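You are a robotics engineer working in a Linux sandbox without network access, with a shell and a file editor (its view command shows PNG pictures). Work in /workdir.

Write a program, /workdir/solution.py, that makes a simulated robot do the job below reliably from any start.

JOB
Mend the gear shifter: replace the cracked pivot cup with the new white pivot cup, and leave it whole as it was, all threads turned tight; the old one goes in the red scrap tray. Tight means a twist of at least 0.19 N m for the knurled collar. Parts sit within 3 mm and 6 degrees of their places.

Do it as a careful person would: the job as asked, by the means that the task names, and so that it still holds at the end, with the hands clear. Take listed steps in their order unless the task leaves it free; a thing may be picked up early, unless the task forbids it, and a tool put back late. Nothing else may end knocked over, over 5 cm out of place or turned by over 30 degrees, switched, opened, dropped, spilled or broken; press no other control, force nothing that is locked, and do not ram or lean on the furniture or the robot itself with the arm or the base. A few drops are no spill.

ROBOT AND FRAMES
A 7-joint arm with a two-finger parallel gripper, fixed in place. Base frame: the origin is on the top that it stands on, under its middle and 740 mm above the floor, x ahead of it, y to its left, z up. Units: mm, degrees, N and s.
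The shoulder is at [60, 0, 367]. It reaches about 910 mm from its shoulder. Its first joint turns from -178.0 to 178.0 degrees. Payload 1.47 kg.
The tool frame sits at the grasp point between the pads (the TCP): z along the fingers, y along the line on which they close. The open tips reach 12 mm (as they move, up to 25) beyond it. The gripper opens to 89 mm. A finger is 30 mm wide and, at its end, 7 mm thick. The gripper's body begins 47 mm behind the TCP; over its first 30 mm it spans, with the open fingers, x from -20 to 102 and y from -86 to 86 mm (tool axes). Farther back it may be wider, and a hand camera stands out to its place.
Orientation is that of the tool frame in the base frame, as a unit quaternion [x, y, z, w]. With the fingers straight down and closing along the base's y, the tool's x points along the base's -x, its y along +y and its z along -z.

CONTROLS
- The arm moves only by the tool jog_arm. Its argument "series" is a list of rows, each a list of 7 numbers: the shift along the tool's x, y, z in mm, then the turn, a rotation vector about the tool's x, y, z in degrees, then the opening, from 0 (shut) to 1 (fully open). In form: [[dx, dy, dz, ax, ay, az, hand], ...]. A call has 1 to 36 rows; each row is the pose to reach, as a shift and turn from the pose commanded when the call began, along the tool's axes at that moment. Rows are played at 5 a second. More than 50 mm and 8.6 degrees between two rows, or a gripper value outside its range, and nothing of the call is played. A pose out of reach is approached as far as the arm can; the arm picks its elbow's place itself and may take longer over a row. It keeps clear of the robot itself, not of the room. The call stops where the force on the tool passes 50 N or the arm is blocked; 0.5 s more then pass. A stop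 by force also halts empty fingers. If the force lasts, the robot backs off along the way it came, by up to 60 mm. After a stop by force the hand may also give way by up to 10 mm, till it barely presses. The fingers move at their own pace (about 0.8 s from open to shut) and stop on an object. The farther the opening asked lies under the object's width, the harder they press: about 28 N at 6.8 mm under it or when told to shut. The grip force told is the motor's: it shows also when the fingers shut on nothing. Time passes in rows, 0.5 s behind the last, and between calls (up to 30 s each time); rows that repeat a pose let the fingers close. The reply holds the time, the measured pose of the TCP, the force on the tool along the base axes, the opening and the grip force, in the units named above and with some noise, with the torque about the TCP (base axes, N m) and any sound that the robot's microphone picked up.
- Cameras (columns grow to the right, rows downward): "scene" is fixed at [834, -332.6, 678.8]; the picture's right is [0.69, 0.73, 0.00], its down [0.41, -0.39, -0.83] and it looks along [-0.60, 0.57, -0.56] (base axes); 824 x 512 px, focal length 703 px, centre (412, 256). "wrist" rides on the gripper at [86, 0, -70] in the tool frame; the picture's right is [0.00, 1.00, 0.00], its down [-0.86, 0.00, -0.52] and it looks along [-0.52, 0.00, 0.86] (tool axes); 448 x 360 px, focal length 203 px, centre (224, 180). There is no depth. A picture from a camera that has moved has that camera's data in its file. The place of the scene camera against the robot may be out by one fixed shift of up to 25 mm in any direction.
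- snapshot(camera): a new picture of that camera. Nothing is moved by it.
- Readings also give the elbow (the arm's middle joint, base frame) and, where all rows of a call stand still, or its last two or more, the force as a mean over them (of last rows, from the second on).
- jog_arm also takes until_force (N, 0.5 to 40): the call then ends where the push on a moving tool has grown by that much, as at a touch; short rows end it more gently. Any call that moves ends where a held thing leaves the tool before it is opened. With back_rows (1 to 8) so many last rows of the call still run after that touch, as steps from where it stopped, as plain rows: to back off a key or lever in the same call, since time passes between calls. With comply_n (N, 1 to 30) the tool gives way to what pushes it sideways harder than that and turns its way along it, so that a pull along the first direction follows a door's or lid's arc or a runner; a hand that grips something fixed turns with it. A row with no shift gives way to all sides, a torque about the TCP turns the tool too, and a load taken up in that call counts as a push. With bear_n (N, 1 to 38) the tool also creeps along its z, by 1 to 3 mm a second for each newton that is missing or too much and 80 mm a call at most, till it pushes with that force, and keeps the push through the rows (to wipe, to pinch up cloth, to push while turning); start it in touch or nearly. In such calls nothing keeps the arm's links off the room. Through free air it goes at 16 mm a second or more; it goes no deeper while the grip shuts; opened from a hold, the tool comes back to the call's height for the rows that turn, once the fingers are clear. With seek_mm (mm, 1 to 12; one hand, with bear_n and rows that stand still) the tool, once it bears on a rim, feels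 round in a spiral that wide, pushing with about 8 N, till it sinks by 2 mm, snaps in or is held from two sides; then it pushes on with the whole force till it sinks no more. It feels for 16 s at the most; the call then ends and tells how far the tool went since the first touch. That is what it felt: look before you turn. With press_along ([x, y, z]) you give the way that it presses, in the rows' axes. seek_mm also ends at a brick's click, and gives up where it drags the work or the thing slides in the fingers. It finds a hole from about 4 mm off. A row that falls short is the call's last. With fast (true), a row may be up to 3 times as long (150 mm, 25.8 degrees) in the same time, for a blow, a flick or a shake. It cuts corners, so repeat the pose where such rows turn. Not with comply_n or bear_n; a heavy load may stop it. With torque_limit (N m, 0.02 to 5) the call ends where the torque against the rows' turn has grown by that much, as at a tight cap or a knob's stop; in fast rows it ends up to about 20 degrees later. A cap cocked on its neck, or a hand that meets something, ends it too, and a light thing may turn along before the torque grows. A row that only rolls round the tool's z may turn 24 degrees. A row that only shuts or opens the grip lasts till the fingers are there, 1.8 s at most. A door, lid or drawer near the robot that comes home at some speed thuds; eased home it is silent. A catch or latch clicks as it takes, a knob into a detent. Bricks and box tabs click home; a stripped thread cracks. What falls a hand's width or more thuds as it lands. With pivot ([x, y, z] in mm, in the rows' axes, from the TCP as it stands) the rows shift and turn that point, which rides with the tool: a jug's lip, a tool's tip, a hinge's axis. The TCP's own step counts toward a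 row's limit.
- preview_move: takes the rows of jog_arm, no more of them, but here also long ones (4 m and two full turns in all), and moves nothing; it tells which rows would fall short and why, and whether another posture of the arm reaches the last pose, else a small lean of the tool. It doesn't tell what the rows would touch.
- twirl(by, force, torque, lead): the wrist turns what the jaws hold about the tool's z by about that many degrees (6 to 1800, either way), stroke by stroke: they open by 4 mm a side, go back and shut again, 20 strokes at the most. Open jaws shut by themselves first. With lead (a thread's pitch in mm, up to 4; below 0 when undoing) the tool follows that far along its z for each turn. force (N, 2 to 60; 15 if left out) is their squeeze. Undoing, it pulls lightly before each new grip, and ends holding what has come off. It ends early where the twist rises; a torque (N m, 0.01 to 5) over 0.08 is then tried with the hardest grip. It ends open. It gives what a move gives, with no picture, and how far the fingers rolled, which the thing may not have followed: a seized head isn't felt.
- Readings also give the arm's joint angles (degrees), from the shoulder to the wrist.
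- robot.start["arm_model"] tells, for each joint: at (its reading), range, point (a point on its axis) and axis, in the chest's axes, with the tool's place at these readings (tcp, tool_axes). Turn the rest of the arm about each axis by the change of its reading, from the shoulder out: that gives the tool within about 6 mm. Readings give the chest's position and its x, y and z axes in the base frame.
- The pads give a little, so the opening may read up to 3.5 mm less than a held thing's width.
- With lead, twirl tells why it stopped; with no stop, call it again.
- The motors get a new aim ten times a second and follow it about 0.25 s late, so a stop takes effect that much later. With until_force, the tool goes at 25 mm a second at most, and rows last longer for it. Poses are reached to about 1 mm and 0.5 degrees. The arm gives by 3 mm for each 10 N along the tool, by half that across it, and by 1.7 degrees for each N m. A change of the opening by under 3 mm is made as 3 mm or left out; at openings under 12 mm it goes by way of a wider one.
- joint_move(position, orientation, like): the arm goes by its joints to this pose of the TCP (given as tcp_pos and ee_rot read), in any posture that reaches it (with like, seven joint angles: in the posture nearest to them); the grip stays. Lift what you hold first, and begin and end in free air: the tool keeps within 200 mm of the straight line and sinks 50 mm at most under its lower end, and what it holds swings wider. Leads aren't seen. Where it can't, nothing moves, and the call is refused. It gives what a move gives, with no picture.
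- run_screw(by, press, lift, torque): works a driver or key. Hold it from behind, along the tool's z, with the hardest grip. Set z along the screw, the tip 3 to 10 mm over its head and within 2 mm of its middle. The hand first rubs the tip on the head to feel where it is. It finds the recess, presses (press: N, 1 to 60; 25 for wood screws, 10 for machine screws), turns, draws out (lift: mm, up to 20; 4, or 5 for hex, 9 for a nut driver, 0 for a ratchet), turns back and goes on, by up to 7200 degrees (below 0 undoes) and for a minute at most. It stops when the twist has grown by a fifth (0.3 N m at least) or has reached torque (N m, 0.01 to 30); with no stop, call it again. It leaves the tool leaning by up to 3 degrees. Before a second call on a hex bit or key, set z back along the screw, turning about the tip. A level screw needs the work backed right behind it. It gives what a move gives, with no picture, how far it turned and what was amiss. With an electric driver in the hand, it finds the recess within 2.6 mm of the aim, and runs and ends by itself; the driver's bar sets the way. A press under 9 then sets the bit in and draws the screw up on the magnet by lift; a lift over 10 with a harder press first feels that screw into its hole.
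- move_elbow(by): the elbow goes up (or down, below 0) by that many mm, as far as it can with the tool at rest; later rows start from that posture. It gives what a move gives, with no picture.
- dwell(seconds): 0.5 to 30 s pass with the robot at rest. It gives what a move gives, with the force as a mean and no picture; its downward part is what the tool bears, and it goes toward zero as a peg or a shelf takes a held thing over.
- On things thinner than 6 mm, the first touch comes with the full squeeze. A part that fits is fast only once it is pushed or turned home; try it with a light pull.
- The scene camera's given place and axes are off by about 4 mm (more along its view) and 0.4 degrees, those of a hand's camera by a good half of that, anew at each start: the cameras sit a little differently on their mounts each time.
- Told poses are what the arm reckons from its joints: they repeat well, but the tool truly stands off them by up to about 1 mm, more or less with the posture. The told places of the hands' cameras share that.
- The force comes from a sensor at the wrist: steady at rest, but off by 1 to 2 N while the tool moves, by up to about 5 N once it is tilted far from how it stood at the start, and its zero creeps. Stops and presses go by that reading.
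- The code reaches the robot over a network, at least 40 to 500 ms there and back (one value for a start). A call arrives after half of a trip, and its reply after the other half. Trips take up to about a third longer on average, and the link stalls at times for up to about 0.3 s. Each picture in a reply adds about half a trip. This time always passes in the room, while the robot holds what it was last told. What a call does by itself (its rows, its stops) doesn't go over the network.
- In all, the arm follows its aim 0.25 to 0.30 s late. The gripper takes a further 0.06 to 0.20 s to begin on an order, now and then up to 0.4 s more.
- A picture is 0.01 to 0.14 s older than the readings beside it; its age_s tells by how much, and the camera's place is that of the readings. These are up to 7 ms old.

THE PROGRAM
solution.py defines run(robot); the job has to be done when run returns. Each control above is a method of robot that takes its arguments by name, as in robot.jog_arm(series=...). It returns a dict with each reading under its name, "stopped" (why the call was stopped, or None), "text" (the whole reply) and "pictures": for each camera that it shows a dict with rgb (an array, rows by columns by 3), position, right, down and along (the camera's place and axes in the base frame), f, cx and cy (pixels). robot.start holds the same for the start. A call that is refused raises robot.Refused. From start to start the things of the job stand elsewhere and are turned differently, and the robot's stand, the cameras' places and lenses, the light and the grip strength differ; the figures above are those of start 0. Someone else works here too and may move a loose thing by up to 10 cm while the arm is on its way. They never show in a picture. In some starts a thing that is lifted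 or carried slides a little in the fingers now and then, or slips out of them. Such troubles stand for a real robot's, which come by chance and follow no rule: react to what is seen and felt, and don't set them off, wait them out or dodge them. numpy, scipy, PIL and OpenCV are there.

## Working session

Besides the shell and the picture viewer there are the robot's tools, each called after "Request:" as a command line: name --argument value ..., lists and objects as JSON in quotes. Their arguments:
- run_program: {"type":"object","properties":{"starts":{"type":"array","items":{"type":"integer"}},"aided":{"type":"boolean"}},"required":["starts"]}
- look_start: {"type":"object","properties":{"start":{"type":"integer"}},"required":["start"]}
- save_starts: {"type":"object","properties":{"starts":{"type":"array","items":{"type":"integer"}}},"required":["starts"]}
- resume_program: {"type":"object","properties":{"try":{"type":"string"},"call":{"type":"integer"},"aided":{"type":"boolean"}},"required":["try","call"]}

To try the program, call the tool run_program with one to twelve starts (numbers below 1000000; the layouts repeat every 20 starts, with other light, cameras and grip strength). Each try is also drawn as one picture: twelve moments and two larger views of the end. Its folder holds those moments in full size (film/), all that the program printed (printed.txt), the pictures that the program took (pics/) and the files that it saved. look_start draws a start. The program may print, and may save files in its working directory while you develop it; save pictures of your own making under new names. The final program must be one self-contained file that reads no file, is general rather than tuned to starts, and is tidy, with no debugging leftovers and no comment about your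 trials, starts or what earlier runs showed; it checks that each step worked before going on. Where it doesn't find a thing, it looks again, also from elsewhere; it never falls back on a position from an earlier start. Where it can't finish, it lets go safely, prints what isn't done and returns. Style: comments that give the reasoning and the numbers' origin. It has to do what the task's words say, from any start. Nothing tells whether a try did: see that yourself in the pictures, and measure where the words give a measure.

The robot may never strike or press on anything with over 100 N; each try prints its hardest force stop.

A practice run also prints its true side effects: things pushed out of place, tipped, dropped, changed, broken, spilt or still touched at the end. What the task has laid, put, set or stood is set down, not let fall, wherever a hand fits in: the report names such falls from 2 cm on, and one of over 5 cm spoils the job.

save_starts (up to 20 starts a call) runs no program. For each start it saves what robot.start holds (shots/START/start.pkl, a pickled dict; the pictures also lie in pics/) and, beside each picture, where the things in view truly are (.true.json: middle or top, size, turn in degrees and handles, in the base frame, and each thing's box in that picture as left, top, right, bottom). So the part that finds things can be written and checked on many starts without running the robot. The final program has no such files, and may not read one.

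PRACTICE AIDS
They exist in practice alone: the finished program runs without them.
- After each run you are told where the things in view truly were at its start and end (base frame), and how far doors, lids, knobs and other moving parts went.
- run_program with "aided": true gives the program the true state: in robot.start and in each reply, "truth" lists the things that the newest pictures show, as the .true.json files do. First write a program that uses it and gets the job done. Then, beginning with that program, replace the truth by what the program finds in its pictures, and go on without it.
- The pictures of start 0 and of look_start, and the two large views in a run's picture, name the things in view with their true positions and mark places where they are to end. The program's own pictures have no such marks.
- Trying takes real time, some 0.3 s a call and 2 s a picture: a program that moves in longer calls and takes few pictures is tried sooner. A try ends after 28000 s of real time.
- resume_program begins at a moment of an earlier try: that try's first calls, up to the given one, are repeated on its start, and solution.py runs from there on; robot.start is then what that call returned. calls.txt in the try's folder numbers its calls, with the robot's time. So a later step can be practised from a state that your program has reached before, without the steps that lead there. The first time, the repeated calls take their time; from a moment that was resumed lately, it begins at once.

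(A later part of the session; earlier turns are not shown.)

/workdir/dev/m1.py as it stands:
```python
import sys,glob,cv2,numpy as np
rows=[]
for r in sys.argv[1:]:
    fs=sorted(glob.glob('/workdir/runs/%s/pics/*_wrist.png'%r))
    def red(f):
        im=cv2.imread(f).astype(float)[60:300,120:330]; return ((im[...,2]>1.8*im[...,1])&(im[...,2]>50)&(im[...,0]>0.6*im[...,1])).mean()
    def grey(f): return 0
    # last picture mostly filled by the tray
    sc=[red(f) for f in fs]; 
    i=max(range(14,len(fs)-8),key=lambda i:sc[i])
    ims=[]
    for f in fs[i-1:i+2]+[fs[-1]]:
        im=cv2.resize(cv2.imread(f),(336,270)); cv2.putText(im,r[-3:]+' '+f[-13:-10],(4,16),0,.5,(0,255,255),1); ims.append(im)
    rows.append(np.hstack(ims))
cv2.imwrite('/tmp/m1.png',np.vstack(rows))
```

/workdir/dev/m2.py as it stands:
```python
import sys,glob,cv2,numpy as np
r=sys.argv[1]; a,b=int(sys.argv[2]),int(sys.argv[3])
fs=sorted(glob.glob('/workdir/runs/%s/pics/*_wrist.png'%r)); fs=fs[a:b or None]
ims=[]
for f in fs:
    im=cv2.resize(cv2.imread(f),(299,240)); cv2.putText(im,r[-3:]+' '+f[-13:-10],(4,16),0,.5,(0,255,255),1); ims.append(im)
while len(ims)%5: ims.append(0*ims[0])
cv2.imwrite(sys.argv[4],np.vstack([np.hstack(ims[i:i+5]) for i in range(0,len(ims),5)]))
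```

Request:
run_program --starts '[310017,420037,530007,640015,750005,860014,970008,180003,290010,400011,510016,620006]' --aided false

```text
start 310017: the program ran to its end; ended at 775 s after 360 calls; force stops 0; side effects: none; picture: runs/030_start310017/film.png
truly, at the start (base frame, mm): white pivot cup middle [-6.0, -284.0, 15.0], turned 104.0 degrees; shift lever middle [481.0, -184.0, 102.0], turned 135.0 degrees; rubber dust boot middle [481.0, -184.0, 121.0], turned 135.0 degrees; knurled collar middle [481.0, -184.0, 94.0], turned 135.0 degrees; scrap top [516.0, -601.0, 4.0], turned 135.0 degrees; lever holder middle [276.0, -7.0, 20.0], turned 135.0 degrees
truly, at the end (base frame, mm): shift lever middle [481.0, -184.0, 102.0], turned 139.0 degrees; rubber dust boot middle [481.0, -183.0, 121.0], turned 132.0 degrees; knurled collar middle [481.0, -184.0, 94.0], turned 80.0 degrees; cracked pivot cup middle [485.0, -571.0, 19.0], turned 105.0 degrees; scrap top [516.0, -601.0, 4.0], turned 135.0 degrees; lever holder middle [276.0, -7.0, 20.0], turned 135.0 degrees; leaflet middle [210.0, -443.0, 133.0], turned 132.0 degrees
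Done: find the shifter, the white cup and the tray.
Done: take off the dust boot.
Done: unscrew the collar.
Done: lift out the lever with its seat ring.
Done: put the cracked cup in the scrap tray.
Done: put in the white cup.
Done: put back the lever with its seat ring.
Attempt 1 failed: the part slipped out of the fingers.
Done: screw the collar on tight.
Attempt 1 failed: the part slipped out of the fingers.
Done: put back the dust boot.

start 420037: the program ran to its end; ended at 600 s after 299 calls; force stops 0; side effects: none; picture: runs/030_start420037/film.png
truly, at the start (base frame, mm): white pivot cup middle [-6.0, -284.0, 15.0], turned 104.0 degrees; shift lever middle [481.0, -184.0, 102.0], turned 135.0 degrees; rubber dust boot middle [481.0, -184.0, 121.0], turned 135.0 degrees; knurled collar middle [481.0, -184.0, 94.0], turned 135.0 degrees; scrap top [516.0, -601.0, 4.0], turned 135.0 degrees; lever holder middle [276.0, -7.0, 20.0], turned 135.0 degrees
truly, at the end (base frame, mm): shift lever middle [481.0, -184.0, 102.0], turned 136.0 degrees; rubber dust boot middle [481.0, -184.0, 121.0], turned 136.0 degrees; cracked pivot cup middle [487.0, -571.0, 19.0], turned 106.0 degrees; scrap top [516.0, -601.0, 4.0], turned 135.0 degrees; lever holder middle [276.0, -7.0, 20.0], turned 135.0 degrees; leaflet middle [210.0, -443.0, 133.0], turned 132.0 degrees
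Done: find the shifter, the white cup and the tray.
Done: take off the dust boot.
Done: unscrew the collar.
Done: lift out the lever with its seat ring.
Done: put the cracked cup in the scrap tray.
Done: put in the white cup.
Done: put back the lever with its seat ring.
Done: screw the collar on tight.
Done: put back the dust boot.

start 530007: the program ran to its end; ended at 697 s after 354 calls; force stops 0; side effects: none; picture: runs/030_start530007/film.png
truly, at the start (base frame, mm): white pivot cup middle [227.0, -255.0, 15.0], turned 160.0 degrees; shift lever middle [470.0, 110.0, 102.0], turned 180.0 degrees; rubber dust boot middle [470.0, 110.0, 121.0], turned 180.0 degrees; knurled collar middle [470.0, 110.0, 94.0], turned 180.0 degrees; scrap top [790.0, -160.0, 4.0], turned 180.0 degrees
truly, at the end (base frame, mm): shift lever middle [470.0, 110.0, 102.0], turned -179.0 degrees; rubber dust boot middle [470.0, 110.0, 121.0], turned 179.0 degrees; knurled collar middle [470.0, 110.0, 94.0], turned 43.0 degrees; lever holder middle [200.0, 90.0, 20.0], turned 180.0 degrees; leaflet middle [486.0, -268.0, 133.0], turned -178.0 degrees
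Done: find the shifter, the white cup and the tray.
Done: take off the dust boot.
Done: unscrew the collar.
Done: lift out the lever with its seat ring.
Attempt 1 failed: the arm fell short (out of reach).
Done: put the cracked cup in the scrap tray.
Done: put in the white cup.
Done: put back the lever with its seat ring.
Done: screw the collar on tight.
Done: put back the dust boot.

start 640015: the program ran to its end; ended at 535 s after 265 calls; force stops 0; side effects: none; picture: runs/030_start640015/film.png
truly, at the start (base frame, mm): white pivot cup middle [267.0, 133.0, 15.0], turned -78.0 degrees; shift lever middle [254.0, 410.0, 102.0], turned -135.0 degrees; rubber dust boot middle [254.0, 410.0, 121.0], turned -135.0 degrees; knurled collar middle [254.0, 410.0, 94.0], turned -135.0 degrees; scrap top [672.0, 446.0, 4.0], turned -135.0 degrees; leaflet middle [499.0, 172.0, 133.0], turned -134.0 degrees
truly, at the end (base frame, mm): shift lever middle [254.0, 411.0, 102.0], turned -135.0 degrees; rubber dust boot middle [254.0, 410.0, 121.0], turned -135.0 degrees; knurled collar middle [254.0, 410.0, 94.0], turned 98.0 degrees; cracked pivot cup middle [641.0, 416.0, 19.0], turned -165.0 degrees; scrap top [672.0, 446.0, 4.0], turned -135.0 degrees; lever holder middle [78.0, 205.0, 20.0], turned -135.0 degrees; leaflet middle [499.0, 172.0, 133.0], turned -134.0 degrees
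Done: find the shifter, the white cup and the tray.
Done: take off the dust boot.
Done: unscrew the collar.
Done: lift out the lever with its seat ring.
Done: put the cracked cup in the scrap tray.
Done: put in the white cup.
Done: put back the lever with its seat ring.
Done: screw the collar on tight.
Done: put back the dust boot.

start 750005: the program ran to its end; ended at 537 s after 260 calls; force stops 0; side effects: none; picture: runs/030_start750005/film.png
truly, at the start (base frame, mm): white pivot cup middle [330.0, 108.0, 15.0], turned 102.0 degrees; shift lever middle [470.0, 210.0, 102.0], turned 180.0 degrees; rubber dust boot middle [470.0, 210.0, 121.0], turned -180.0 degrees; knurled collar middle [470.0, 210.0, 94.0], turned 180.0 degrees; scrap top [790.0, -60.0, 4.0], turned -180.0 degrees; leaflet middle [457.0, -132.0, 133.0], turned -168.0 degrees
truly, at the end (base frame, mm): shift lever middle [470.0, 210.0, 102.0], turned 180.0 degrees; rubber dust boot middle [470.0, 210.0, 121.0], turned 177.0 degrees; knurled collar middle [470.0, 210.0, 94.0], turned 50.0 degrees; cracked pivot cup middle [769.0, -60.0, 19.0], turned 148.0 degrees; scrap top [790.0, -60.0, 4.0], turned 180.0 degrees; lever holder middle [200.0, 190.0, 20.0], turned 180.0 degrees; leaflet middle [457.0, -132.0, 133.0], turned -168.0 degrees
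Done: find the shifter, the white cup and the tray.
Done: take off the dust boot.
Done: unscrew the collar.
Done: lift out the lever with its seat ring.
Done: put the cracked cup in the scrap tray.
Done: put in the white cup.
Done: put back the lever with its seat ring.
Done: screw the collar on tight.
Done: put back the dust boot.

start 860014: the program ran to its end; ended at 578 s after 290 calls; force stops 0; side effects: none; picture: runs/030_start860014/film.png
truly, at the start (base frame, mm): white pivot cup middle [739.0, -33.0, 15.0], turned 51.0 degrees; shift lever middle [262.0, -134.0, 102.0], turned -45.0 degrees; rubber dust boot middle [262.0, -134.0, 121.0], turned -45.0 degrees; knurled collar middle [262.0, -134.0, 94.0], turned -45.0 degrees; scrap top [226.0, 283.0, 4.0], turned -45.0 degrees; lever holder middle [467.0, -311.0, 20.0], turned -45.0 degrees; leaflet middle [493.0, 88.0, 133.0], turned -42.0 degrees
truly, at the end (base frame, mm): shift lever middle [262.0, -135.0, 102.0], turned -45.0 degrees; rubber dust boot middle [262.0, -134.0, 121.0], turned -46.0 degrees; knurled collar middle [262.0, -134.0, 94.0], turned -176.0 degrees; cracked pivot cup middle [227.0, 285.0, 19.0], turned 47.0 degrees; scrap top [226.0, 283.0, 4.0], turned -45.0 degrees; leaflet middle [493.0, 88.0, 133.0], turned -42.0 degrees; lever holder middle [467.0, -311.0, 20.0], turned -45.0 degrees
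Done: find the shifter, the white cup and the tray.
Done: take off the dust boot.
Done: unscrew the collar.
Done: lift out the lever with its seat ring.
Done: put the cracked cup in the scrap tray.
Done: put in the white cup.
Done: put back the lever with its seat ring.
Done: screw the collar on tight.
Done: put back the dust boot.

start 970008: the program ran to its end; ended at 517 s after 260 calls; force stops 0; side effects: none; picture: runs/030_start970008/film.png
truly, at the start (base frame, mm): white pivot cup middle [91.0, -697.0, 15.0], turned -178.0 degrees; shift lever middle [-10.0, -380.0, 102.0], turned -90.0 degrees; rubber dust boot middle [-10.0, -380.0, 121.0], turned -90.0 degrees; knurled collar middle [-10.0, -380.0, 94.0], turned -90.0 degrees; scrap top [260.0, -60.0, 4.0], turned -90.0 degrees; leaflet middle [337.0, -400.0, 133.0], turned -99.0 degrees
truly, at the end (base frame, mm): shift lever middle [-10.0, -380.0, 102.0], turned -90.0 degrees; rubber dust boot middle [-10.0, -380.0, 121.0], turned -90.0 degrees; knurled collar middle [-10.0, -380.0, 94.0], turned 137.0 degrees; cracked pivot cup middle [278.0, -81.0, 19.0], turned 18.0 degrees; scrap top [260.0, -60.0, 4.0], turned -90.0 degrees; lever holder middle [10.0, -650.0, 20.0], turned -90.0 degrees; leaflet middle [337.0, -400.0, 133.0], turned -99.0 degrees
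Done: find the shifter, the white cup and the tray.
Done: take off the dust boot.
Done: unscrew the collar.
Done: lift out the lever with its seat ring.
Done: put the cracked cup in the scrap tray.
Done: put in the white cup.
Done: put back the lever with its seat ring.
Done: screw the collar on tight.
Done: put back the dust boot.

start 180003: the program ran to its end; ended at 912 s after 493 calls; force stops 0; side effects: none; picture: runs/030_start180003/film.png
truly, at the start (base frame, mm): white pivot cup middle [670.0, -259.0, 15.0], turned 41.0 degrees; shift lever middle [262.0, -134.0, 102.0], turned -45.0 degrees; rubber dust boot middle [262.0, -134.0, 121.0], turned -45.0 degrees; knurled collar middle [262.0, -134.0, 94.0], turned -45.0 degrees; scrap top [226.0, 283.0, 4.0], turned -45.0 degrees; lever holder middle [467.0, -311.0, 20.0], turned -45.0 degrees
truly, at the end (base frame, mm): shift lever middle [261.0, -134.0, 102.0], turned -44.0 degrees; rubber dust boot middle [262.0, -134.0, 121.0], turned 80.0 degrees; knurled collar middle [262.0, -134.0, 94.0], turned -174.0 degrees; cracked pivot cup middle [244.0, 266.0, 19.0], turned -17.0 degrees; scrap top [226.0, 283.0, 4.0], turned -45.0 degrees; leaflet middle [510.0, 3.0, 133.0], turned -49.0 degrees; lever holder middle [467.0, -311.0, 20.0], turned -45.0 degrees
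Done: find the shifter, the white cup and the tray.
Attempt 1 failed: the part slipped out of the fingers.
Done: take off the dust boot.
Done: unscrew the collar.
Done: lift out the lever with its seat ring.
Done: put the cracked cup in the scrap tray.
Done: put in the white cup.
Done: put back the lever with its seat ring.
Done: screw the collar on tight.
Attempt 1 failed: the hand has no room there.
Done: put back the dust boot.

start 290010: the program ran to its end; ended at 570 s after 287 calls; force stops 0; side effects: none; picture: runs/030_start290010/film.png
truly, at the start (base frame, mm): white pivot cup middle [426.0, -86.0, 15.0], turned -161.0 degrees; shift lever middle [262.0, -134.0, 102.0], turned -45.0 degrees; rubber dust boot middle [262.0, -134.0, 121.0], turned -45.0 degrees; knurled collar middle [262.0, -134.0, 94.0], turned -45.0 degrees; scrap top [226.0, 283.0, 4.0], turned -45.0 degrees; lever holder middle [467.0, -311.0, 20.0], turned -45.0 degrees
truly, at the end (base frame, mm): shift lever middle [262.0, -135.0, 102.0], turned -45.0 degrees; rubber dust boot middle [262.0, -134.0, 121.0], turned -43.0 degrees; knurled collar middle [262.0, -134.0, 94.0], turned -175.0 degrees; cracked pivot cup middle [245.0, 264.0, 19.0], turned -46.0 degrees; scrap top [226.0, 283.0, 4.0], turned -45.0 degrees; leaflet middle [527.0, 68.0, 133.0], turned -50.0 degrees; lever holder middle [467.0, -311.0, 20.0], turned -45.0 degrees
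Done: find the shifter, the white cup and the tray.
Done: take off the dust boot.
Done: unscrew the collar.
Done: lift out the lever with its seat ring.
Done: put the cracked cup in the scrap tray.
Done: put in the white cup.
Done: put back the lever with its seat ring.
Done: screw the collar on tight.
Done: put back the dust boot.

start 400011: the program ran to its end; ended at 542 s after 289 calls; force stops 0; side effects: none; picture: runs/030_start400011/film.png
truly, at the start (base frame, mm): white pivot cup middle [386.0, -110.0, 15.0], turned 7.0 degrees; shift lever middle [262.0, -134.0, 102.0], turned -45.0 degrees; rubber dust boot middle [262.0, -134.0, 121.0], turned -45.0 degrees; knurled collar middle [262.0, -134.0, 94.0], turned -45.0 degrees; scrap top [226.0, 283.0, 4.0], turned -45.0 degrees; leaflet middle [554.0, -14.0, 133.0], turned -54.0 degrees; red scrap tray middle [226.0, 283.0, 15.0], turned -45.0 degrees
truly, at the end (base frame, mm): shift lever middle [261.0, -134.0, 102.0], turned -45.0 degrees; rubber dust boot middle [261.0, -134.0, 121.0], turned -47.0 degrees; knurled collar middle [262.0, -134.0, 94.0], turned -180.0 degrees; cracked pivot cup middle [228.0, 286.0, 19.0], turned 49.0 degrees; scrap top [226.0, 283.0, 4.0], turned -45.0 degrees; leaflet middle [554.0, -14.0, 133.0], turned -54.0 degrees; lever holder middle [467.0, -311.0, 20.0], turned -45.0 degrees
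Done: find the shifter, the white cup and the tray.
Done: take off the dust boot.
Done: unscrew the collar.
Done: lift out the lever with its seat ring.
Done: put the cracked cup in the scrap tray.
Done: put in the white cup.
Done: put back the lever with its seat ring.
Done: screw the collar on tight.
Done: put back the dust boot.

start 510016: the program ran to its end; ended at 518 s after 256 calls; force stops 0; side effects: none; picture: runs/030_start510016/film.png
truly, at the start (base frame, mm): white pivot cup middle [95.0, -614.0, 15.0], turned 98.0 degrees; shift lever middle [-10.0, -380.0, 102.0], turned -90.0 degrees; rubber dust boot middle [-10.0, -380.0, 121.0], turned -90.0 degrees; knurled collar middle [-10.0, -380.0, 94.0], turned -90.0 degrees; scrap top [260.0, -60.0, 4.0], turned -90.0 degrees; lever holder middle [10.0, -650.0, 20.0], turned -90.0 degrees
truly, at the end (base frame, mm): shift lever middle [-10.0, -380.0, 102.0], turned -90.0 degrees; rubber dust boot middle [-10.0, -380.0, 121.0], turned -91.0 degrees; knurled collar middle [-10.0, -380.0, 94.0], turned 136.0 degrees; cracked pivot cup middle [278.0, -81.0, 19.0], turned 19.0 degrees; scrap top [260.0, -60.0, 4.0], turned -90.0 degrees; leaflet middle [310.0, -400.0, 133.0], turned -99.0 degrees; lever holder middle [10.0, -650.0, 20.0], turned -90.0 degrees
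Done: find the shifter, the white cup and the tray.
Done: take off the dust boot.
Done: unscrew the collar.
Done: lift out the lever with its seat ring.
Done: put the cracked cup in the scrap tray.
Done: put in the white cup.
Done: put back the lever with its seat ring.
Done: screw the collar on tight.
Done: put back the dust boot.

start 620006: the program ran to its end; ended at 499 s after 257 calls; force stops 0; side effects: none; picture: runs/030_start620006/film.png
truly, at the start (base frame, mm): white pivot cup middle [137.0, -495.0, 15.0], turned 123.0 degrees; shift lever middle [-10.0, -380.0, 102.0], turned -90.0 degrees; rubber dust boot middle [-10.0, -380.0, 121.0], turned -90.0 degrees; knurled collar middle [-10.0, -380.0, 94.0], turned -90.0 degrees; scrap top [260.0, -60.0, 4.0], turned -90.0 degrees; leaflet middle [312.0, -489.0, 133.0], turned -89.0 degrees; lever holder middle [10.0, -650.0, 20.0], turned -90.0 degrees
truly, at the end (base frame, mm): shift lever middle [-10.0, -380.0, 102.0], turned -90.0 degrees; rubber dust boot middle [-10.0, -381.0, 121.0], turned -91.0 degrees; knurled collar middle [-10.0, -380.0, 94.0], turned 135.0 degrees; cracked pivot cup middle [278.0, -82.0, 19.0], turned 19.0 degrees; scrap top [260.0, -60.0, 4.0], turned -90.0 degrees; lever holder middle [10.0, -650.0, 20.0], turned -90.0 degrees; leaflet middle [312.0, -489.0, 133.0], turned -89.0 degrees
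Done: find the shifter, the white cup and the tray.
Done: take off the dust boot.
Done: unscrew the collar.
Done: lift out the lever with its seat ring.
Done: put the cracked cup in the scrap tray.
Done: put in the white cup.
Done: put back the lever with its seat ring.
Done: screw the collar on tight.
Done: put back the dust boot.
```

```bash
cd /workdir/dev; for r in 530007 180003; do ls ../runs/030_start$r/pics/*wrist.png | wc -l; done; python3 m2.py 030_start530007 22 42 /tmp/a.png; python3 m2.py 030_start180003 -30 0 /tmp/b.png; python3 m2.py 030_start420037 -10 0 /tmp/c.png; echo ok
```

```text
48
85
ok
```

View /tmp/a.png

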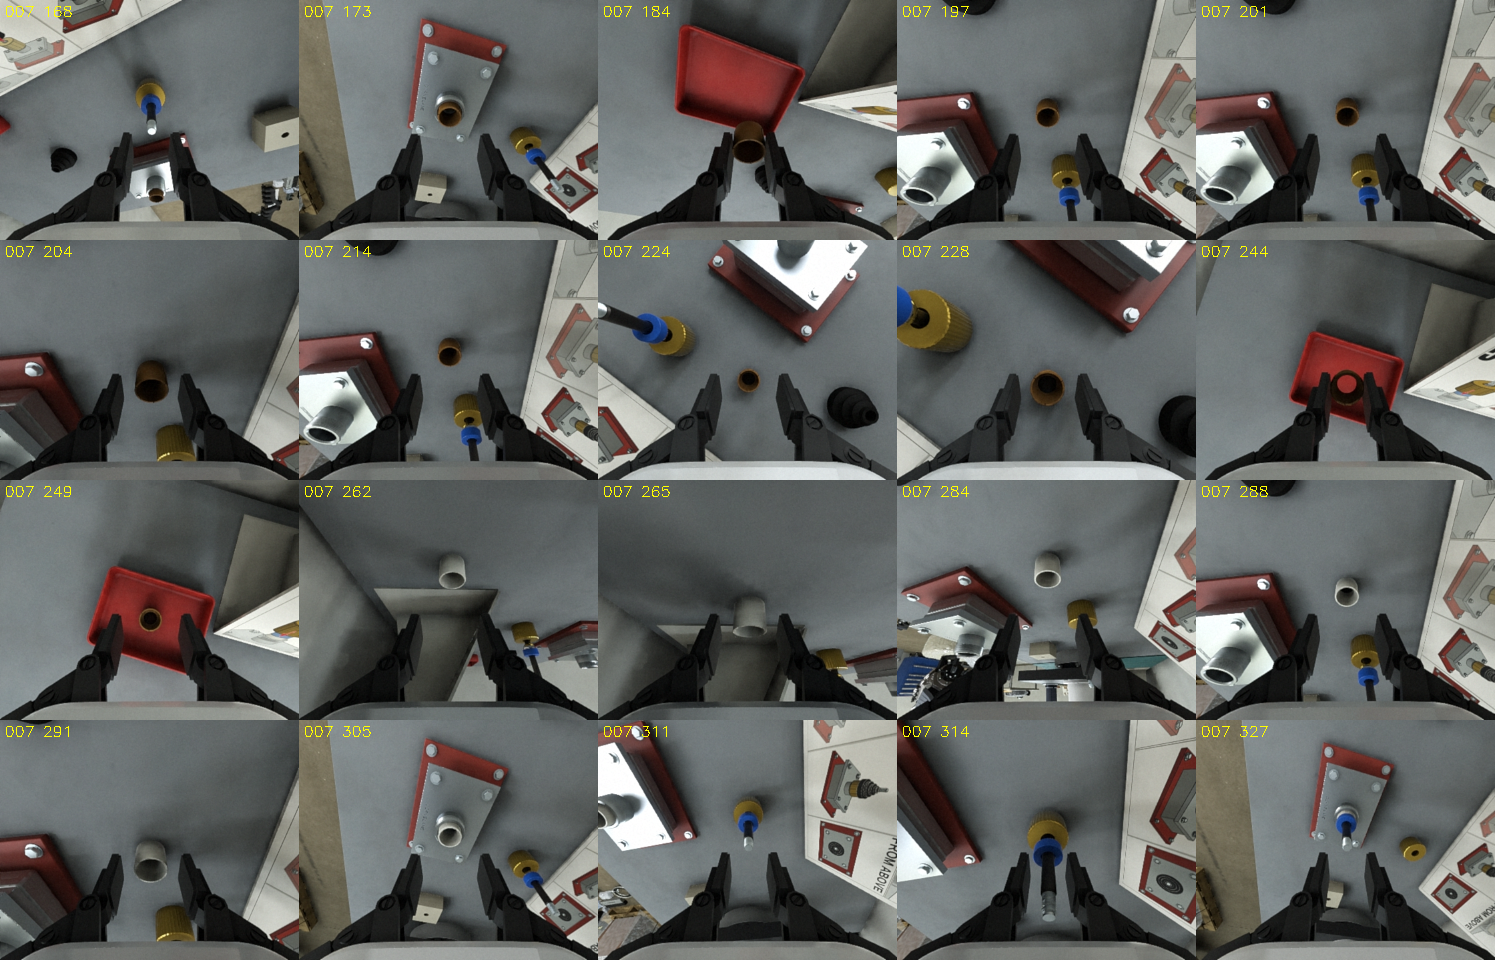

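View /tmp/b.png

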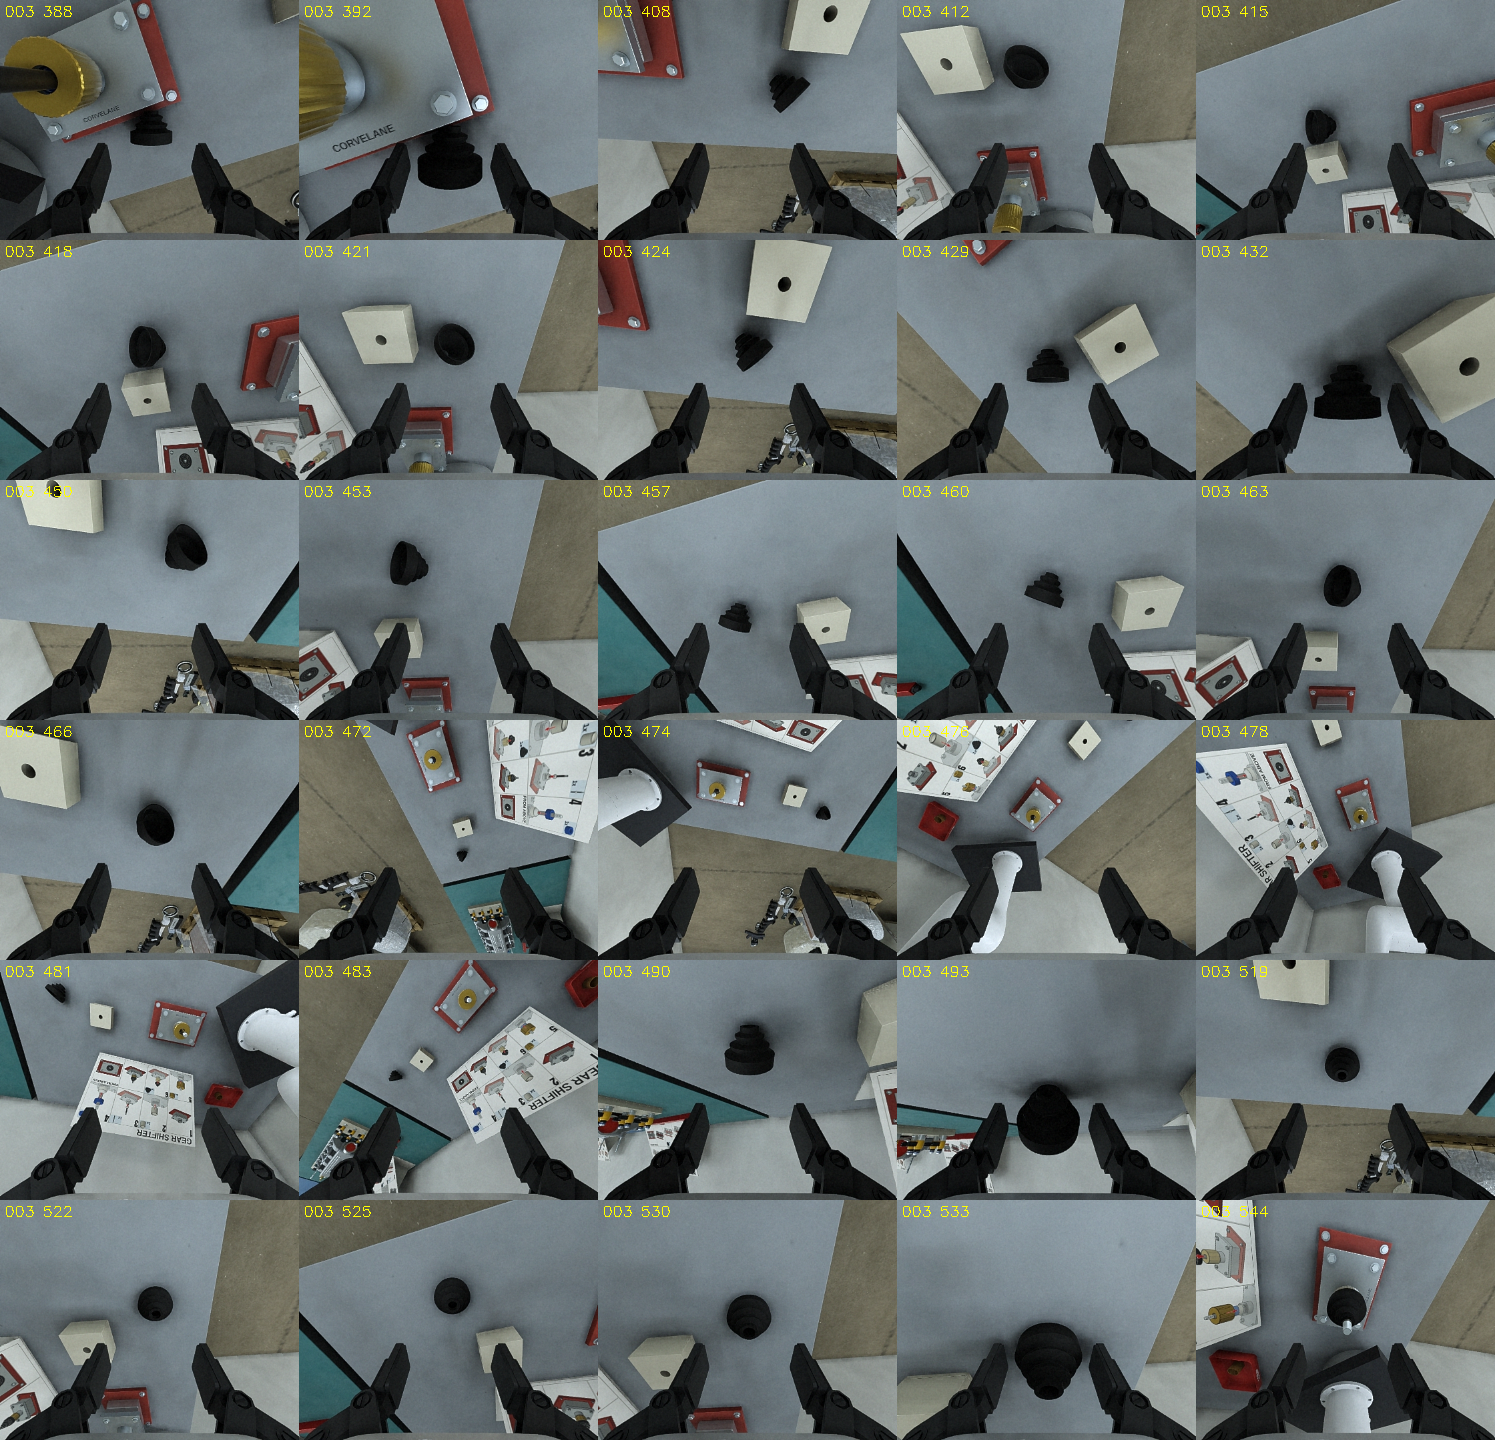

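View /tmp/c.png

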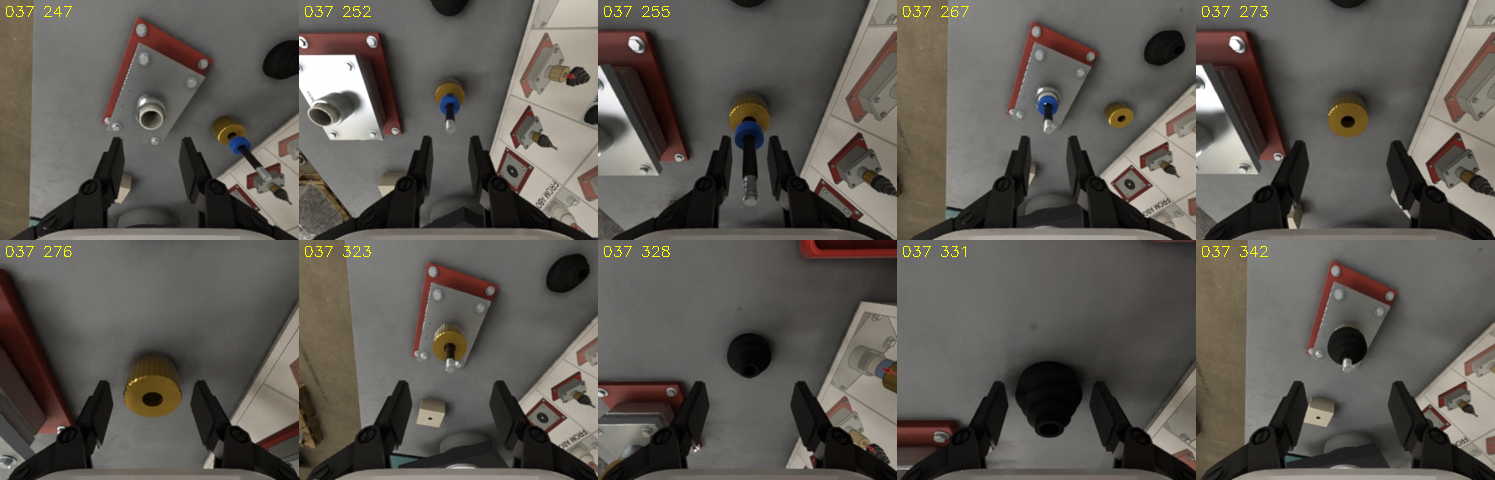

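Request:
run_program --starts '[730000,840001,950002,160004,270009,380012,490013,600018,710019,820007,930015,140017]' --aided false

```text
start 730000: the program ran to its end; ended at 509 s after 257 calls; force stops 0; side effects: none; picture: runs/031_start730000/film.png
truly, at the start (base frame, mm): white pivot cup middle [530.0, 184.0, 15.0], turned -166.0 degrees; shift lever middle [380.0, 90.0, 102.0], turned 0.0 degrees; rubber dust boot middle [380.0, 90.0, 121.0], turned 0.0 degrees; knurled collar middle [380.0, 90.0, 94.0], turned 0.0 degrees; scrap top [60.0, 360.0, 4.0], turned 0.0 degrees; lever holder middle [650.0, 110.0, 20.0], turned 0.0 degrees
truly, at the end (base frame, mm): shift lever middle [380.0, 90.0, 102.0], turned 4.0 degrees; rubber dust boot middle [380.0, 90.0, 121.0], turned 0.0 degrees; knurled collar middle [380.0, 90.0, 94.0], turned -132.0 degrees; cracked pivot cup middle [59.0, 362.0, 19.0], turned 74.0 degrees; scrap top [60.0, 360.0, 4.0], turned 0.0 degrees; leaflet middle [381.0, 419.0, 133.0], turned -1.0 degrees; lever holder middle [650.0, 110.0, 20.0], turned 0.0 degrees
Done: find the shifter, the white cup and the tray.
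Done: take off the dust boot.
Done: unscrew the collar.
Done: lift out the lever with its seat ring.
Done: put the cracked cup in the scrap tray.
Done: put in the white cup.
Done: put back the lever with its seat ring.
Done: screw the collar on tight.
Done: put back the dust boot.

start 840001: the program ran to its end; ended at 512 s after 252 calls; force stops 0; side effects: none; picture: runs/031_start840001/film.png
truly, at the start (base frame, mm): white pivot cup middle [471.0, 189.0, 15.0], turned 19.0 degrees; shift lever middle [330.0, 90.0, 102.0], turned 0.0 degrees; rubber dust boot middle [330.0, 90.0, 121.0], turned 0.0 degrees; knurled collar middle [330.0, 90.0, 94.0], turned 0.0 degrees; scrap top [10.0, 360.0, 4.0], turned 0.0 degrees; lever holder middle [600.0, 110.0, 20.0], turned 0.0 degrees
truly, at the end (base frame, mm): shift lever middle [330.0, 90.0, 102.0], turned 1.0 degrees; rubber dust boot middle [329.0, 90.0, 121.0], turned 1.0 degrees; knurled collar middle [330.0, 90.0, 94.0], turned -134.0 degrees; cracked pivot cup middle [8.0, 363.0, 19.0], turned 79.0 degrees; scrap top [10.0, 360.0, 4.0], turned 0.0 degrees; leaflet middle [458.0, 348.0, 133.0], turned 5.0 degrees; lever holder middle [600.0, 110.0, 20.0], turned 0.0 degrees
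Done: find the shifter, the white cup and the tray.
Done: take off the dust boot.
Done: unscrew the collar.
Done: lift out the lever with its seat ring.
Done: put the cracked cup in the scrap tray.
Done: put in the white cup.
Done: put back the lever with its seat ring.
Done: screw the collar on tight.
Done: put back the dust boot.

start 950002: the program ran to its end; ended at 619 s after 286 calls; force stops 0; side effects: none; picture: runs/031_start950002/film.png
truly, at the start (base frame, mm): white pivot cup middle [541.0, 140.0, 15.0], turned 7.0 degrees; shift lever middle [380.0, 40.0, 102.0], turned 0.0 degrees; rubber dust boot middle [380.0, 40.0, 121.0], turned 0.0 degrees; knurled collar middle [380.0, 40.0, 94.0], turned 0.0 degrees; scrap top [60.0, 310.0, 4.0], turned 0.0 degrees
truly, at the end (base frame, mm): shift lever middle [380.0, 40.0, 102.0], turned 0.0 degrees; rubber dust boot middle [380.0, 40.0, 121.0], turned 1.0 degrees; knurled collar middle [380.0, 40.0, 94.0], turned -129.0 degrees; cracked pivot cup middle [59.0, 312.0, 19.0], turned 82.0 degrees; scrap top [60.0, 310.0, 4.0], turned 0.0 degrees; lever holder middle [650.0, 60.0, 20.0], turned 0.0 degrees; leaflet middle [420.0, 420.0, 133.0], turned -2.0 degrees
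Done: find the shifter, the white cup and the tray.
Done: take off the dust boot.
Done: unscrew the collar.
Done: lift out the lever with its seat ring.
Done: put the cracked cup in the scrap tray.
Done: put in the white cup.
Done: put back the lever with its seat ring.
Done: screw the collar on tight.
Done: put back the dust boot.

start 160004: the program ran to its end; ended at 547 s after 258 calls; force stops 0; side effects: none; picture: runs/031_start160004/film.png
truly, at the start (base frame, mm): white pivot cup middle [205.0, -513.0, 15.0], turned 29.0 degrees; shift lever middle [-10.0, -380.0, 102.0], turned -90.0 degrees; rubber dust boot middle [-10.0, -380.0, 121.0], turned -90.0 degrees; knurled collar middle [-10.0, -380.0, 94.0], turned -90.0 degrees; scrap top [260.0, -60.0, 4.0], turned -90.0 degrees; leaflet middle [366.0, -404.0, 133.0], turned -93.0 degrees; red scrap tray middle [260.0, -60.0, 15.0], turned -90.0 degrees
truly, at the end (base frame, mm): shift lever middle [-10.0, -380.0, 102.0], turned -90.0 degrees; rubber dust boot middle [-10.0, -380.0, 121.0], turned -91.0 degrees; knurled collar middle [-10.0, -380.0, 94.0], turned 136.0 degrees; leaflet middle [366.0, -404.0, 133.0], turned -93.0 degrees
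Done: find the shifter, the white cup and the tray.
Done: take off the dust boot.
Done: unscrew the collar.
Done: lift out the lever with its seat ring.
Done: put the cracked cup in the scrap tray.
Done: put in the white cup.
Done: put back the lever with its seat ring.
Done: screw the collar on tight.
Done: put back the dust boot.

start 270009: the program ran to its end; ended at 507 s after 251 calls; force stops 0; side effects: none; picture: runs/031_start270009/film.png
truly, at the start (base frame, mm): white pivot cup middle [606.0, 166.0, 15.0], turned 135.0 degrees; shift lever middle [330.0, 40.0, 102.0], turned 0.0 degrees; rubber dust boot middle [330.0, 40.0, 121.0], turned 0.0 degrees; knurled collar middle [330.0, 40.0, 94.0], turned 0.0 degrees; scrap top [10.0, 310.0, 4.0], turned 0.0 degrees; lever holder middle [600.0, 60.0, 20.0], turned 0.0 degrees
truly, at the end (base frame, mm): shift lever middle [330.0, 40.0, 102.0], turned 0.0 degrees; rubber dust boot middle [330.0, 40.0, 121.0], turned 2.0 degrees; knurled collar middle [330.0, 40.0, 94.0], turned -131.0 degrees; cracked pivot cup middle [10.0, 311.0, 19.0], turned 91.0 degrees; scrap top [10.0, 310.0, 4.0], turned 0.0 degrees; lever holder middle [600.0, 60.0, 20.0], turned 0.0 degrees; leaflet middle [338.0, 416.0, 133.0], turned 0.0 degrees
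Done: find the shifter, the white cup and the tray.
Done: take off the dust boot.
Done: unscrew the collar.
Done: lift out the lever with its seat ring.
Done: put the cracked cup in the scrap tray.
Done: put in the white cup.
Done: put back the lever with its seat ring.
Done: screw the collar on tight.
Done: put back the dust boot.

start 380012: the program ran to its end; ended at 588 s after 289 calls; force stops 0; side effects: none; picture: runs/031_start380012/film.png
truly, at the start (base frame, mm): white pivot cup middle [516.0, 22.0, 15.0], turned -66.0 degrees; shift lever middle [330.0, -10.0, 102.0], turned 0.0 degrees; rubber dust boot middle [330.0, -10.0, 121.0], turned 0.0 degrees; knurled collar middle [330.0, -10.0, 94.0], turned 0.0 degrees; leaflet middle [454.0, 305.0, 133.0], turned -10.0 degrees; red scrap tray middle [10.0, 260.0, 15.0], turned 0.0 degrees
truly, at the end (base frame, mm): shift lever middle [330.0, -10.0, 102.0], turned 0.0 degrees; rubber dust boot middle [330.0, -10.0, 121.0], turned 1.0 degrees; knurled collar middle [330.0, -10.0, 94.0], turned -133.0 degrees; lever holder middle [600.0, 10.0, 20.0], turned 0.0 degrees; leaflet middle [454.0, 305.0, 133.0], turned -10.0 degrees
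Done: find the shifter, the white cup and the tray.
Done: take off the dust boot.
Done: unscrew the collar.
Done: lift out the lever with its seat ring.
Done: put the cracked cup in the scrap tray.
Done: put in the white cup.
Done: put back the lever with its seat ring.
Done: screw the collar on tight.
Done: put back the dust boot.

start 490013: the program ran to its end; ended at 477 s after 253 calls; force stops 0; side effects: none; picture: runs/031_start490013/film.png
truly, at the start (base frame, mm): white pivot cup middle [543.0, 165.0, 15.0], turned 179.0 degrees; shift lever middle [380.0, 40.0, 102.0], turned 0.0 degrees; rubber dust boot middle [380.0, 40.0, 121.0], turned 0.0 degrees; knurled collar middle [380.0, 40.0, 94.0], turned 0.0 degrees; scrap top [60.0, 310.0, 4.0], turned 0.0 degrees
truly, at the end (base frame, mm): shift lever middle [380.0, 40.0, 102.0], turned 0.0 degrees; rubber dust boot middle [380.0, 40.0, 121.0], turned 1.0 degrees; knurled collar middle [380.0, 40.0, 94.0], turned -130.0 degrees; cracked pivot cup middle [59.0, 313.0, 19.0], turned 83.0 degrees; scrap top [60.0, 310.0, 4.0], turned 0.0 degrees; leaflet middle [505.0, 341.0, 133.0], turned -6.0 degrees; lever holder middle [650.0, 60.0, 20.0], turned 0.0 degrees
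Done: find the shifter, the white cup and the tray.
Done: take off the dust boot.
Done: unscrew the collar.
Done: lift out the lever with its seat ring.
Done: put the cracked cup in the scrap tray.
Done: put in the white cup.
Done: put back the lever with its seat ring.
Done: screw the collar on tight.
Done: put back the dust boot.

start 600018: the program ran to its end; ended at 520 s after 256 calls; force stops 0; side effects: none; picture: runs/031_start600018/film.png
truly, at the start (base frame, mm): white pivot cup middle [376.0, 209.0, 15.0], turned 114.0 degrees; shift lever middle [380.0, 90.0, 102.0], turned 0.0 degrees; rubber dust boot middle [380.0, 90.0, 121.0], turned 0.0 degrees; knurled collar middle [380.0, 90.0, 94.0], turned 0.0 degrees; scrap top [60.0, 360.0, 4.0], turned 0.0 degrees; leaflet middle [506.0, 388.0, 133.0], turned 14.0 degrees
truly, at the end (base frame, mm): shift lever middle [380.0, 90.0, 102.0], turned 2.0 degrees; rubber dust boot middle [380.0, 90.0, 121.0], turned 0.0 degrees; knurled collar middle [380.0, 90.0, 94.0], turned -138.0 degrees; cracked pivot cup middle [59.0, 362.0, 19.0], turned 74.0 degrees; scrap top [60.0, 360.0, 4.0], turned 0.0 degrees; leaflet middle [506.0, 388.0, 133.0], turned 14.0 degrees; lever holder middle [650.0, 110.0, 20.0], turned 0.0 degrees
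Done: find the shifter, the white cup and the tray.
Done: take off the dust boot.
Done: unscrew the collar.
Done: lift out the lever with its seat ring.
Done: put the cracked cup in the scrap tray.
Done: put in the white cup.
Done: put back the lever with its seat ring.
Done: screw the collar on tight.
Done: put back the dust boot.

start 710019: the program ran to its end; ended at 513 s after 259 calls; force stops 0; side effects: none; picture: runs/031_start710019/film.png
truly, at the start (base frame, mm): white pivot cup middle [606.0, 244.0, 15.0], turned -68.0 degrees; shift lever middle [380.0, 90.0, 102.0], turned 0.0 degrees; rubber dust boot middle [380.0, 90.0, 121.0], turned 0.0 degrees; knurled collar middle [380.0, 90.0, 94.0], turned 0.0 degrees; scrap top [60.0, 360.0, 4.0], turned 0.0 degrees; leaflet middle [464.0, 439.0, 133.0], turned 0.0 degrees; red scrap tray middle [60.0, 360.0, 15.0], turned 0.0 degrees
truly, at the end (base frame, mm): shift lever middle [380.0, 90.0, 102.0], turned 0.0 degrees; rubber dust boot middle [380.0, 90.0, 121.0], turned -1.0 degrees; knurled collar middle [380.0, 90.0, 94.0], turned -136.0 degrees; cracked pivot cup middle [59.0, 363.0, 19.0], turned 74.0 degrees; scrap top [60.0, 360.0, 4.0], turned 0.0 degrees; lever holder middle [650.0, 110.0, 20.0], turned 0.0 degrees; leaflet middle [464.0, 439.0, 133.0], turned 0.0 degrees
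Done: find the shifter, the white cup and the tray.
Done: take off the dust boot.
Done: unscrew the collar.
Done: lift out the lever with its seat ring.
Done: put the cracked cup in the scrap tray.
Done: put in the white cup.
Done: put back the lever with its seat ring.
Done: screw the collar on tight.
Done: put back the dust boot.

start 820007: the program ran to its end; ended at 693 s after 304 calls; force stops 0; side effects: none; picture: runs/031_start820007/film.png
truly, at the start (base frame, mm): white pivot cup middle [227.0, -255.0, 15.0], turned 160.0 degrees; shift lever middle [470.0, 110.0, 102.0], turned 180.0 degrees; rubber dust boot middle [470.0, 110.0, 121.0], turned 180.0 degrees; knurled collar middle [470.0, 110.0, 94.0], turned 180.0 degrees; scrap top [790.0, -160.0, 4.0], turned 180.0 degrees; lever holder middle [200.0, 90.0, 20.0], turned 180.0 degrees
truly, at the end (base frame, mm): shift lever middle [470.0, 110.0, 102.0], turned -178.0 degrees; rubber dust boot middle [470.0, 110.0, 121.0], turned 179.0 degrees; knurled collar middle [470.0, 110.0, 94.0], turned 35.0 degrees; cracked pivot cup middle [767.0, -145.0, 19.0], turned 93.0 degrees; scrap top [790.0, -160.0, 4.0], turned 180.0 degrees; lever holder middle [200.0, 90.0, 20.0], turned 180.0 degrees; leaflet middle [486.0, -268.0, 133.0], turned -178.0 degrees
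Done: find the shifter, the white cup and the tray.
Done: take off the dust boot.
Done: unscrew the collar.
Done: lift out the lever with its seat ring.
Done: put the cracked cup in the scrap tray.
Done: put in the white cup.
Done: put back the lever with its seat ring.
Done: screw the collar on tight.
Done: put back the dust boot.

start 930015: the program ran to its end; ended at 559 s after 268 calls; force stops 0; side effects: none; picture: runs/031_start930015/film.png
truly, at the start (base frame, mm): white pivot cup middle [267.0, 133.0, 15.0], turned -78.0 degrees; shift lever middle [254.0, 410.0, 102.0], turned -135.0 degrees; rubber dust boot middle [254.0, 410.0, 121.0], turned -135.0 degrees; knurled collar middle [254.0, 410.0, 94.0], turned -135.0 degrees; scrap top [672.0, 446.0, 4.0], turned -135.0 degrees; lever holder middle [78.0, 205.0, 20.0], turned -135.0 degrees
truly, at the end (base frame, mm): shift lever middle [254.0, 410.0, 102.0], turned -134.0 degrees; rubber dust boot middle [255.0, 410.0, 121.0], turned -135.0 degrees; knurled collar middle [254.0, 410.0, 94.0], turned 94.0 degrees; cracked pivot cup middle [640.0, 414.0, 19.0], turned -164.0 degrees; scrap top [672.0, 446.0, 4.0], turned -135.0 degrees; lever holder middle [78.0, 205.0, 20.0], turned -135.0 degrees; leaflet middle [499.0, 172.0, 133.0], turned -134.0 degrees
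Done: find the shifter, the white cup and the tray.
Done: take off the dust boot.
Done: unscrew the collar.
Done: lift out the lever with its seat ring.
Done: put the cracked cup in the scrap tray.
Done: put in the white cup.
Done: put back the lever with its seat ring.
Done: screw the collar on tight.
Done: put back the dust boot.

start 140017: the program ran to its end; ended at 594 s after 315 calls; force stops 0; side effects: none; picture: runs/031_start140017/film.png
truly, at the start (base frame, mm): white pivot cup middle [-6.0, -284.0, 15.0], turned 104.0 degrees; shift lever middle [481.0, -184.0, 102.0], turned 135.0 degrees; rubber dust boot middle [481.0, -184.0, 121.0], turned 135.0 degrees; knurled collar middle [481.0, -184.0, 94.0], turned 135.0 degrees; scrap top [516.0, -601.0, 4.0], turned 135.0 degrees; leaflet middle [210.0, -443.0, 133.0], turned 132.0 degrees; lever holder middle [276.0, -7.0, 20.0], turned 135.0 degrees
truly, at the end (base frame, mm): shift lever middle [481.0, -183.0, 102.0], turned 136.0 degrees; rubber dust boot middle [481.0, -184.0, 121.0], turned 135.0 degrees; knurled collar middle [481.0, -184.0, 94.0], turned 1.0 degrees; lever holder middle [276.0, -7.0, 20.0], turned 135.0 degrees; leaflet middle [210.0, -443.0, 133.0], turned 132.0 degrees
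Done: find the shifter, the white cup and the tray.
Done: take off the dust boot.
Done: unscrew the collar.
Done: lift out the lever with its seat ring.
Done: put the cracked cup in the scrap tray.
Done: put in the white cup.
Done: put back the lever with its seat ring.
Done: screw the collar on tight.
Done: put back the dust boot.
```

```bash
cd /workdir/dev; python3 m1.py 031_start160004 031_start380012 031_start140017 027_start123452 && cmp ../solution.py old/final_v25.py && cmp ../solution.py ../runs/031_start140017/solution.py && echo same; grep -nE "open\(|pickle|truth|_Log|import " ../solution.py
```

```text
same
10:import copy
11:from contextlib import suppress
13:import cv2
14:import numpy as np
15:from scipy import ndimage
16:from scipy.optimize import minimize
17:from scipy.spatial.transform import Rotation
```

View /tmp/m1.png

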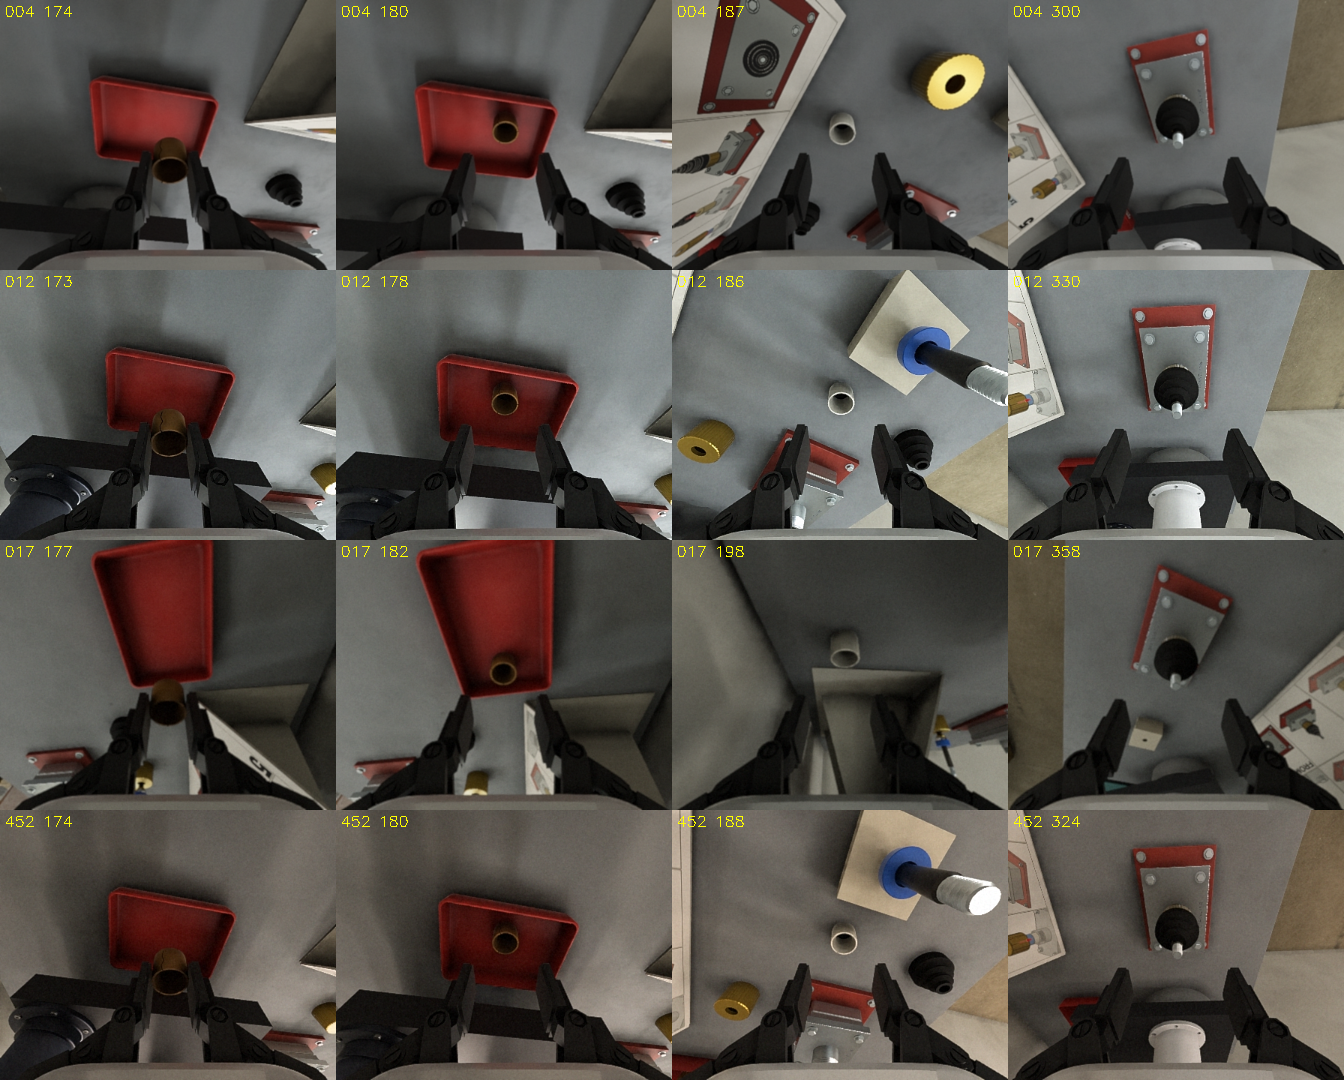

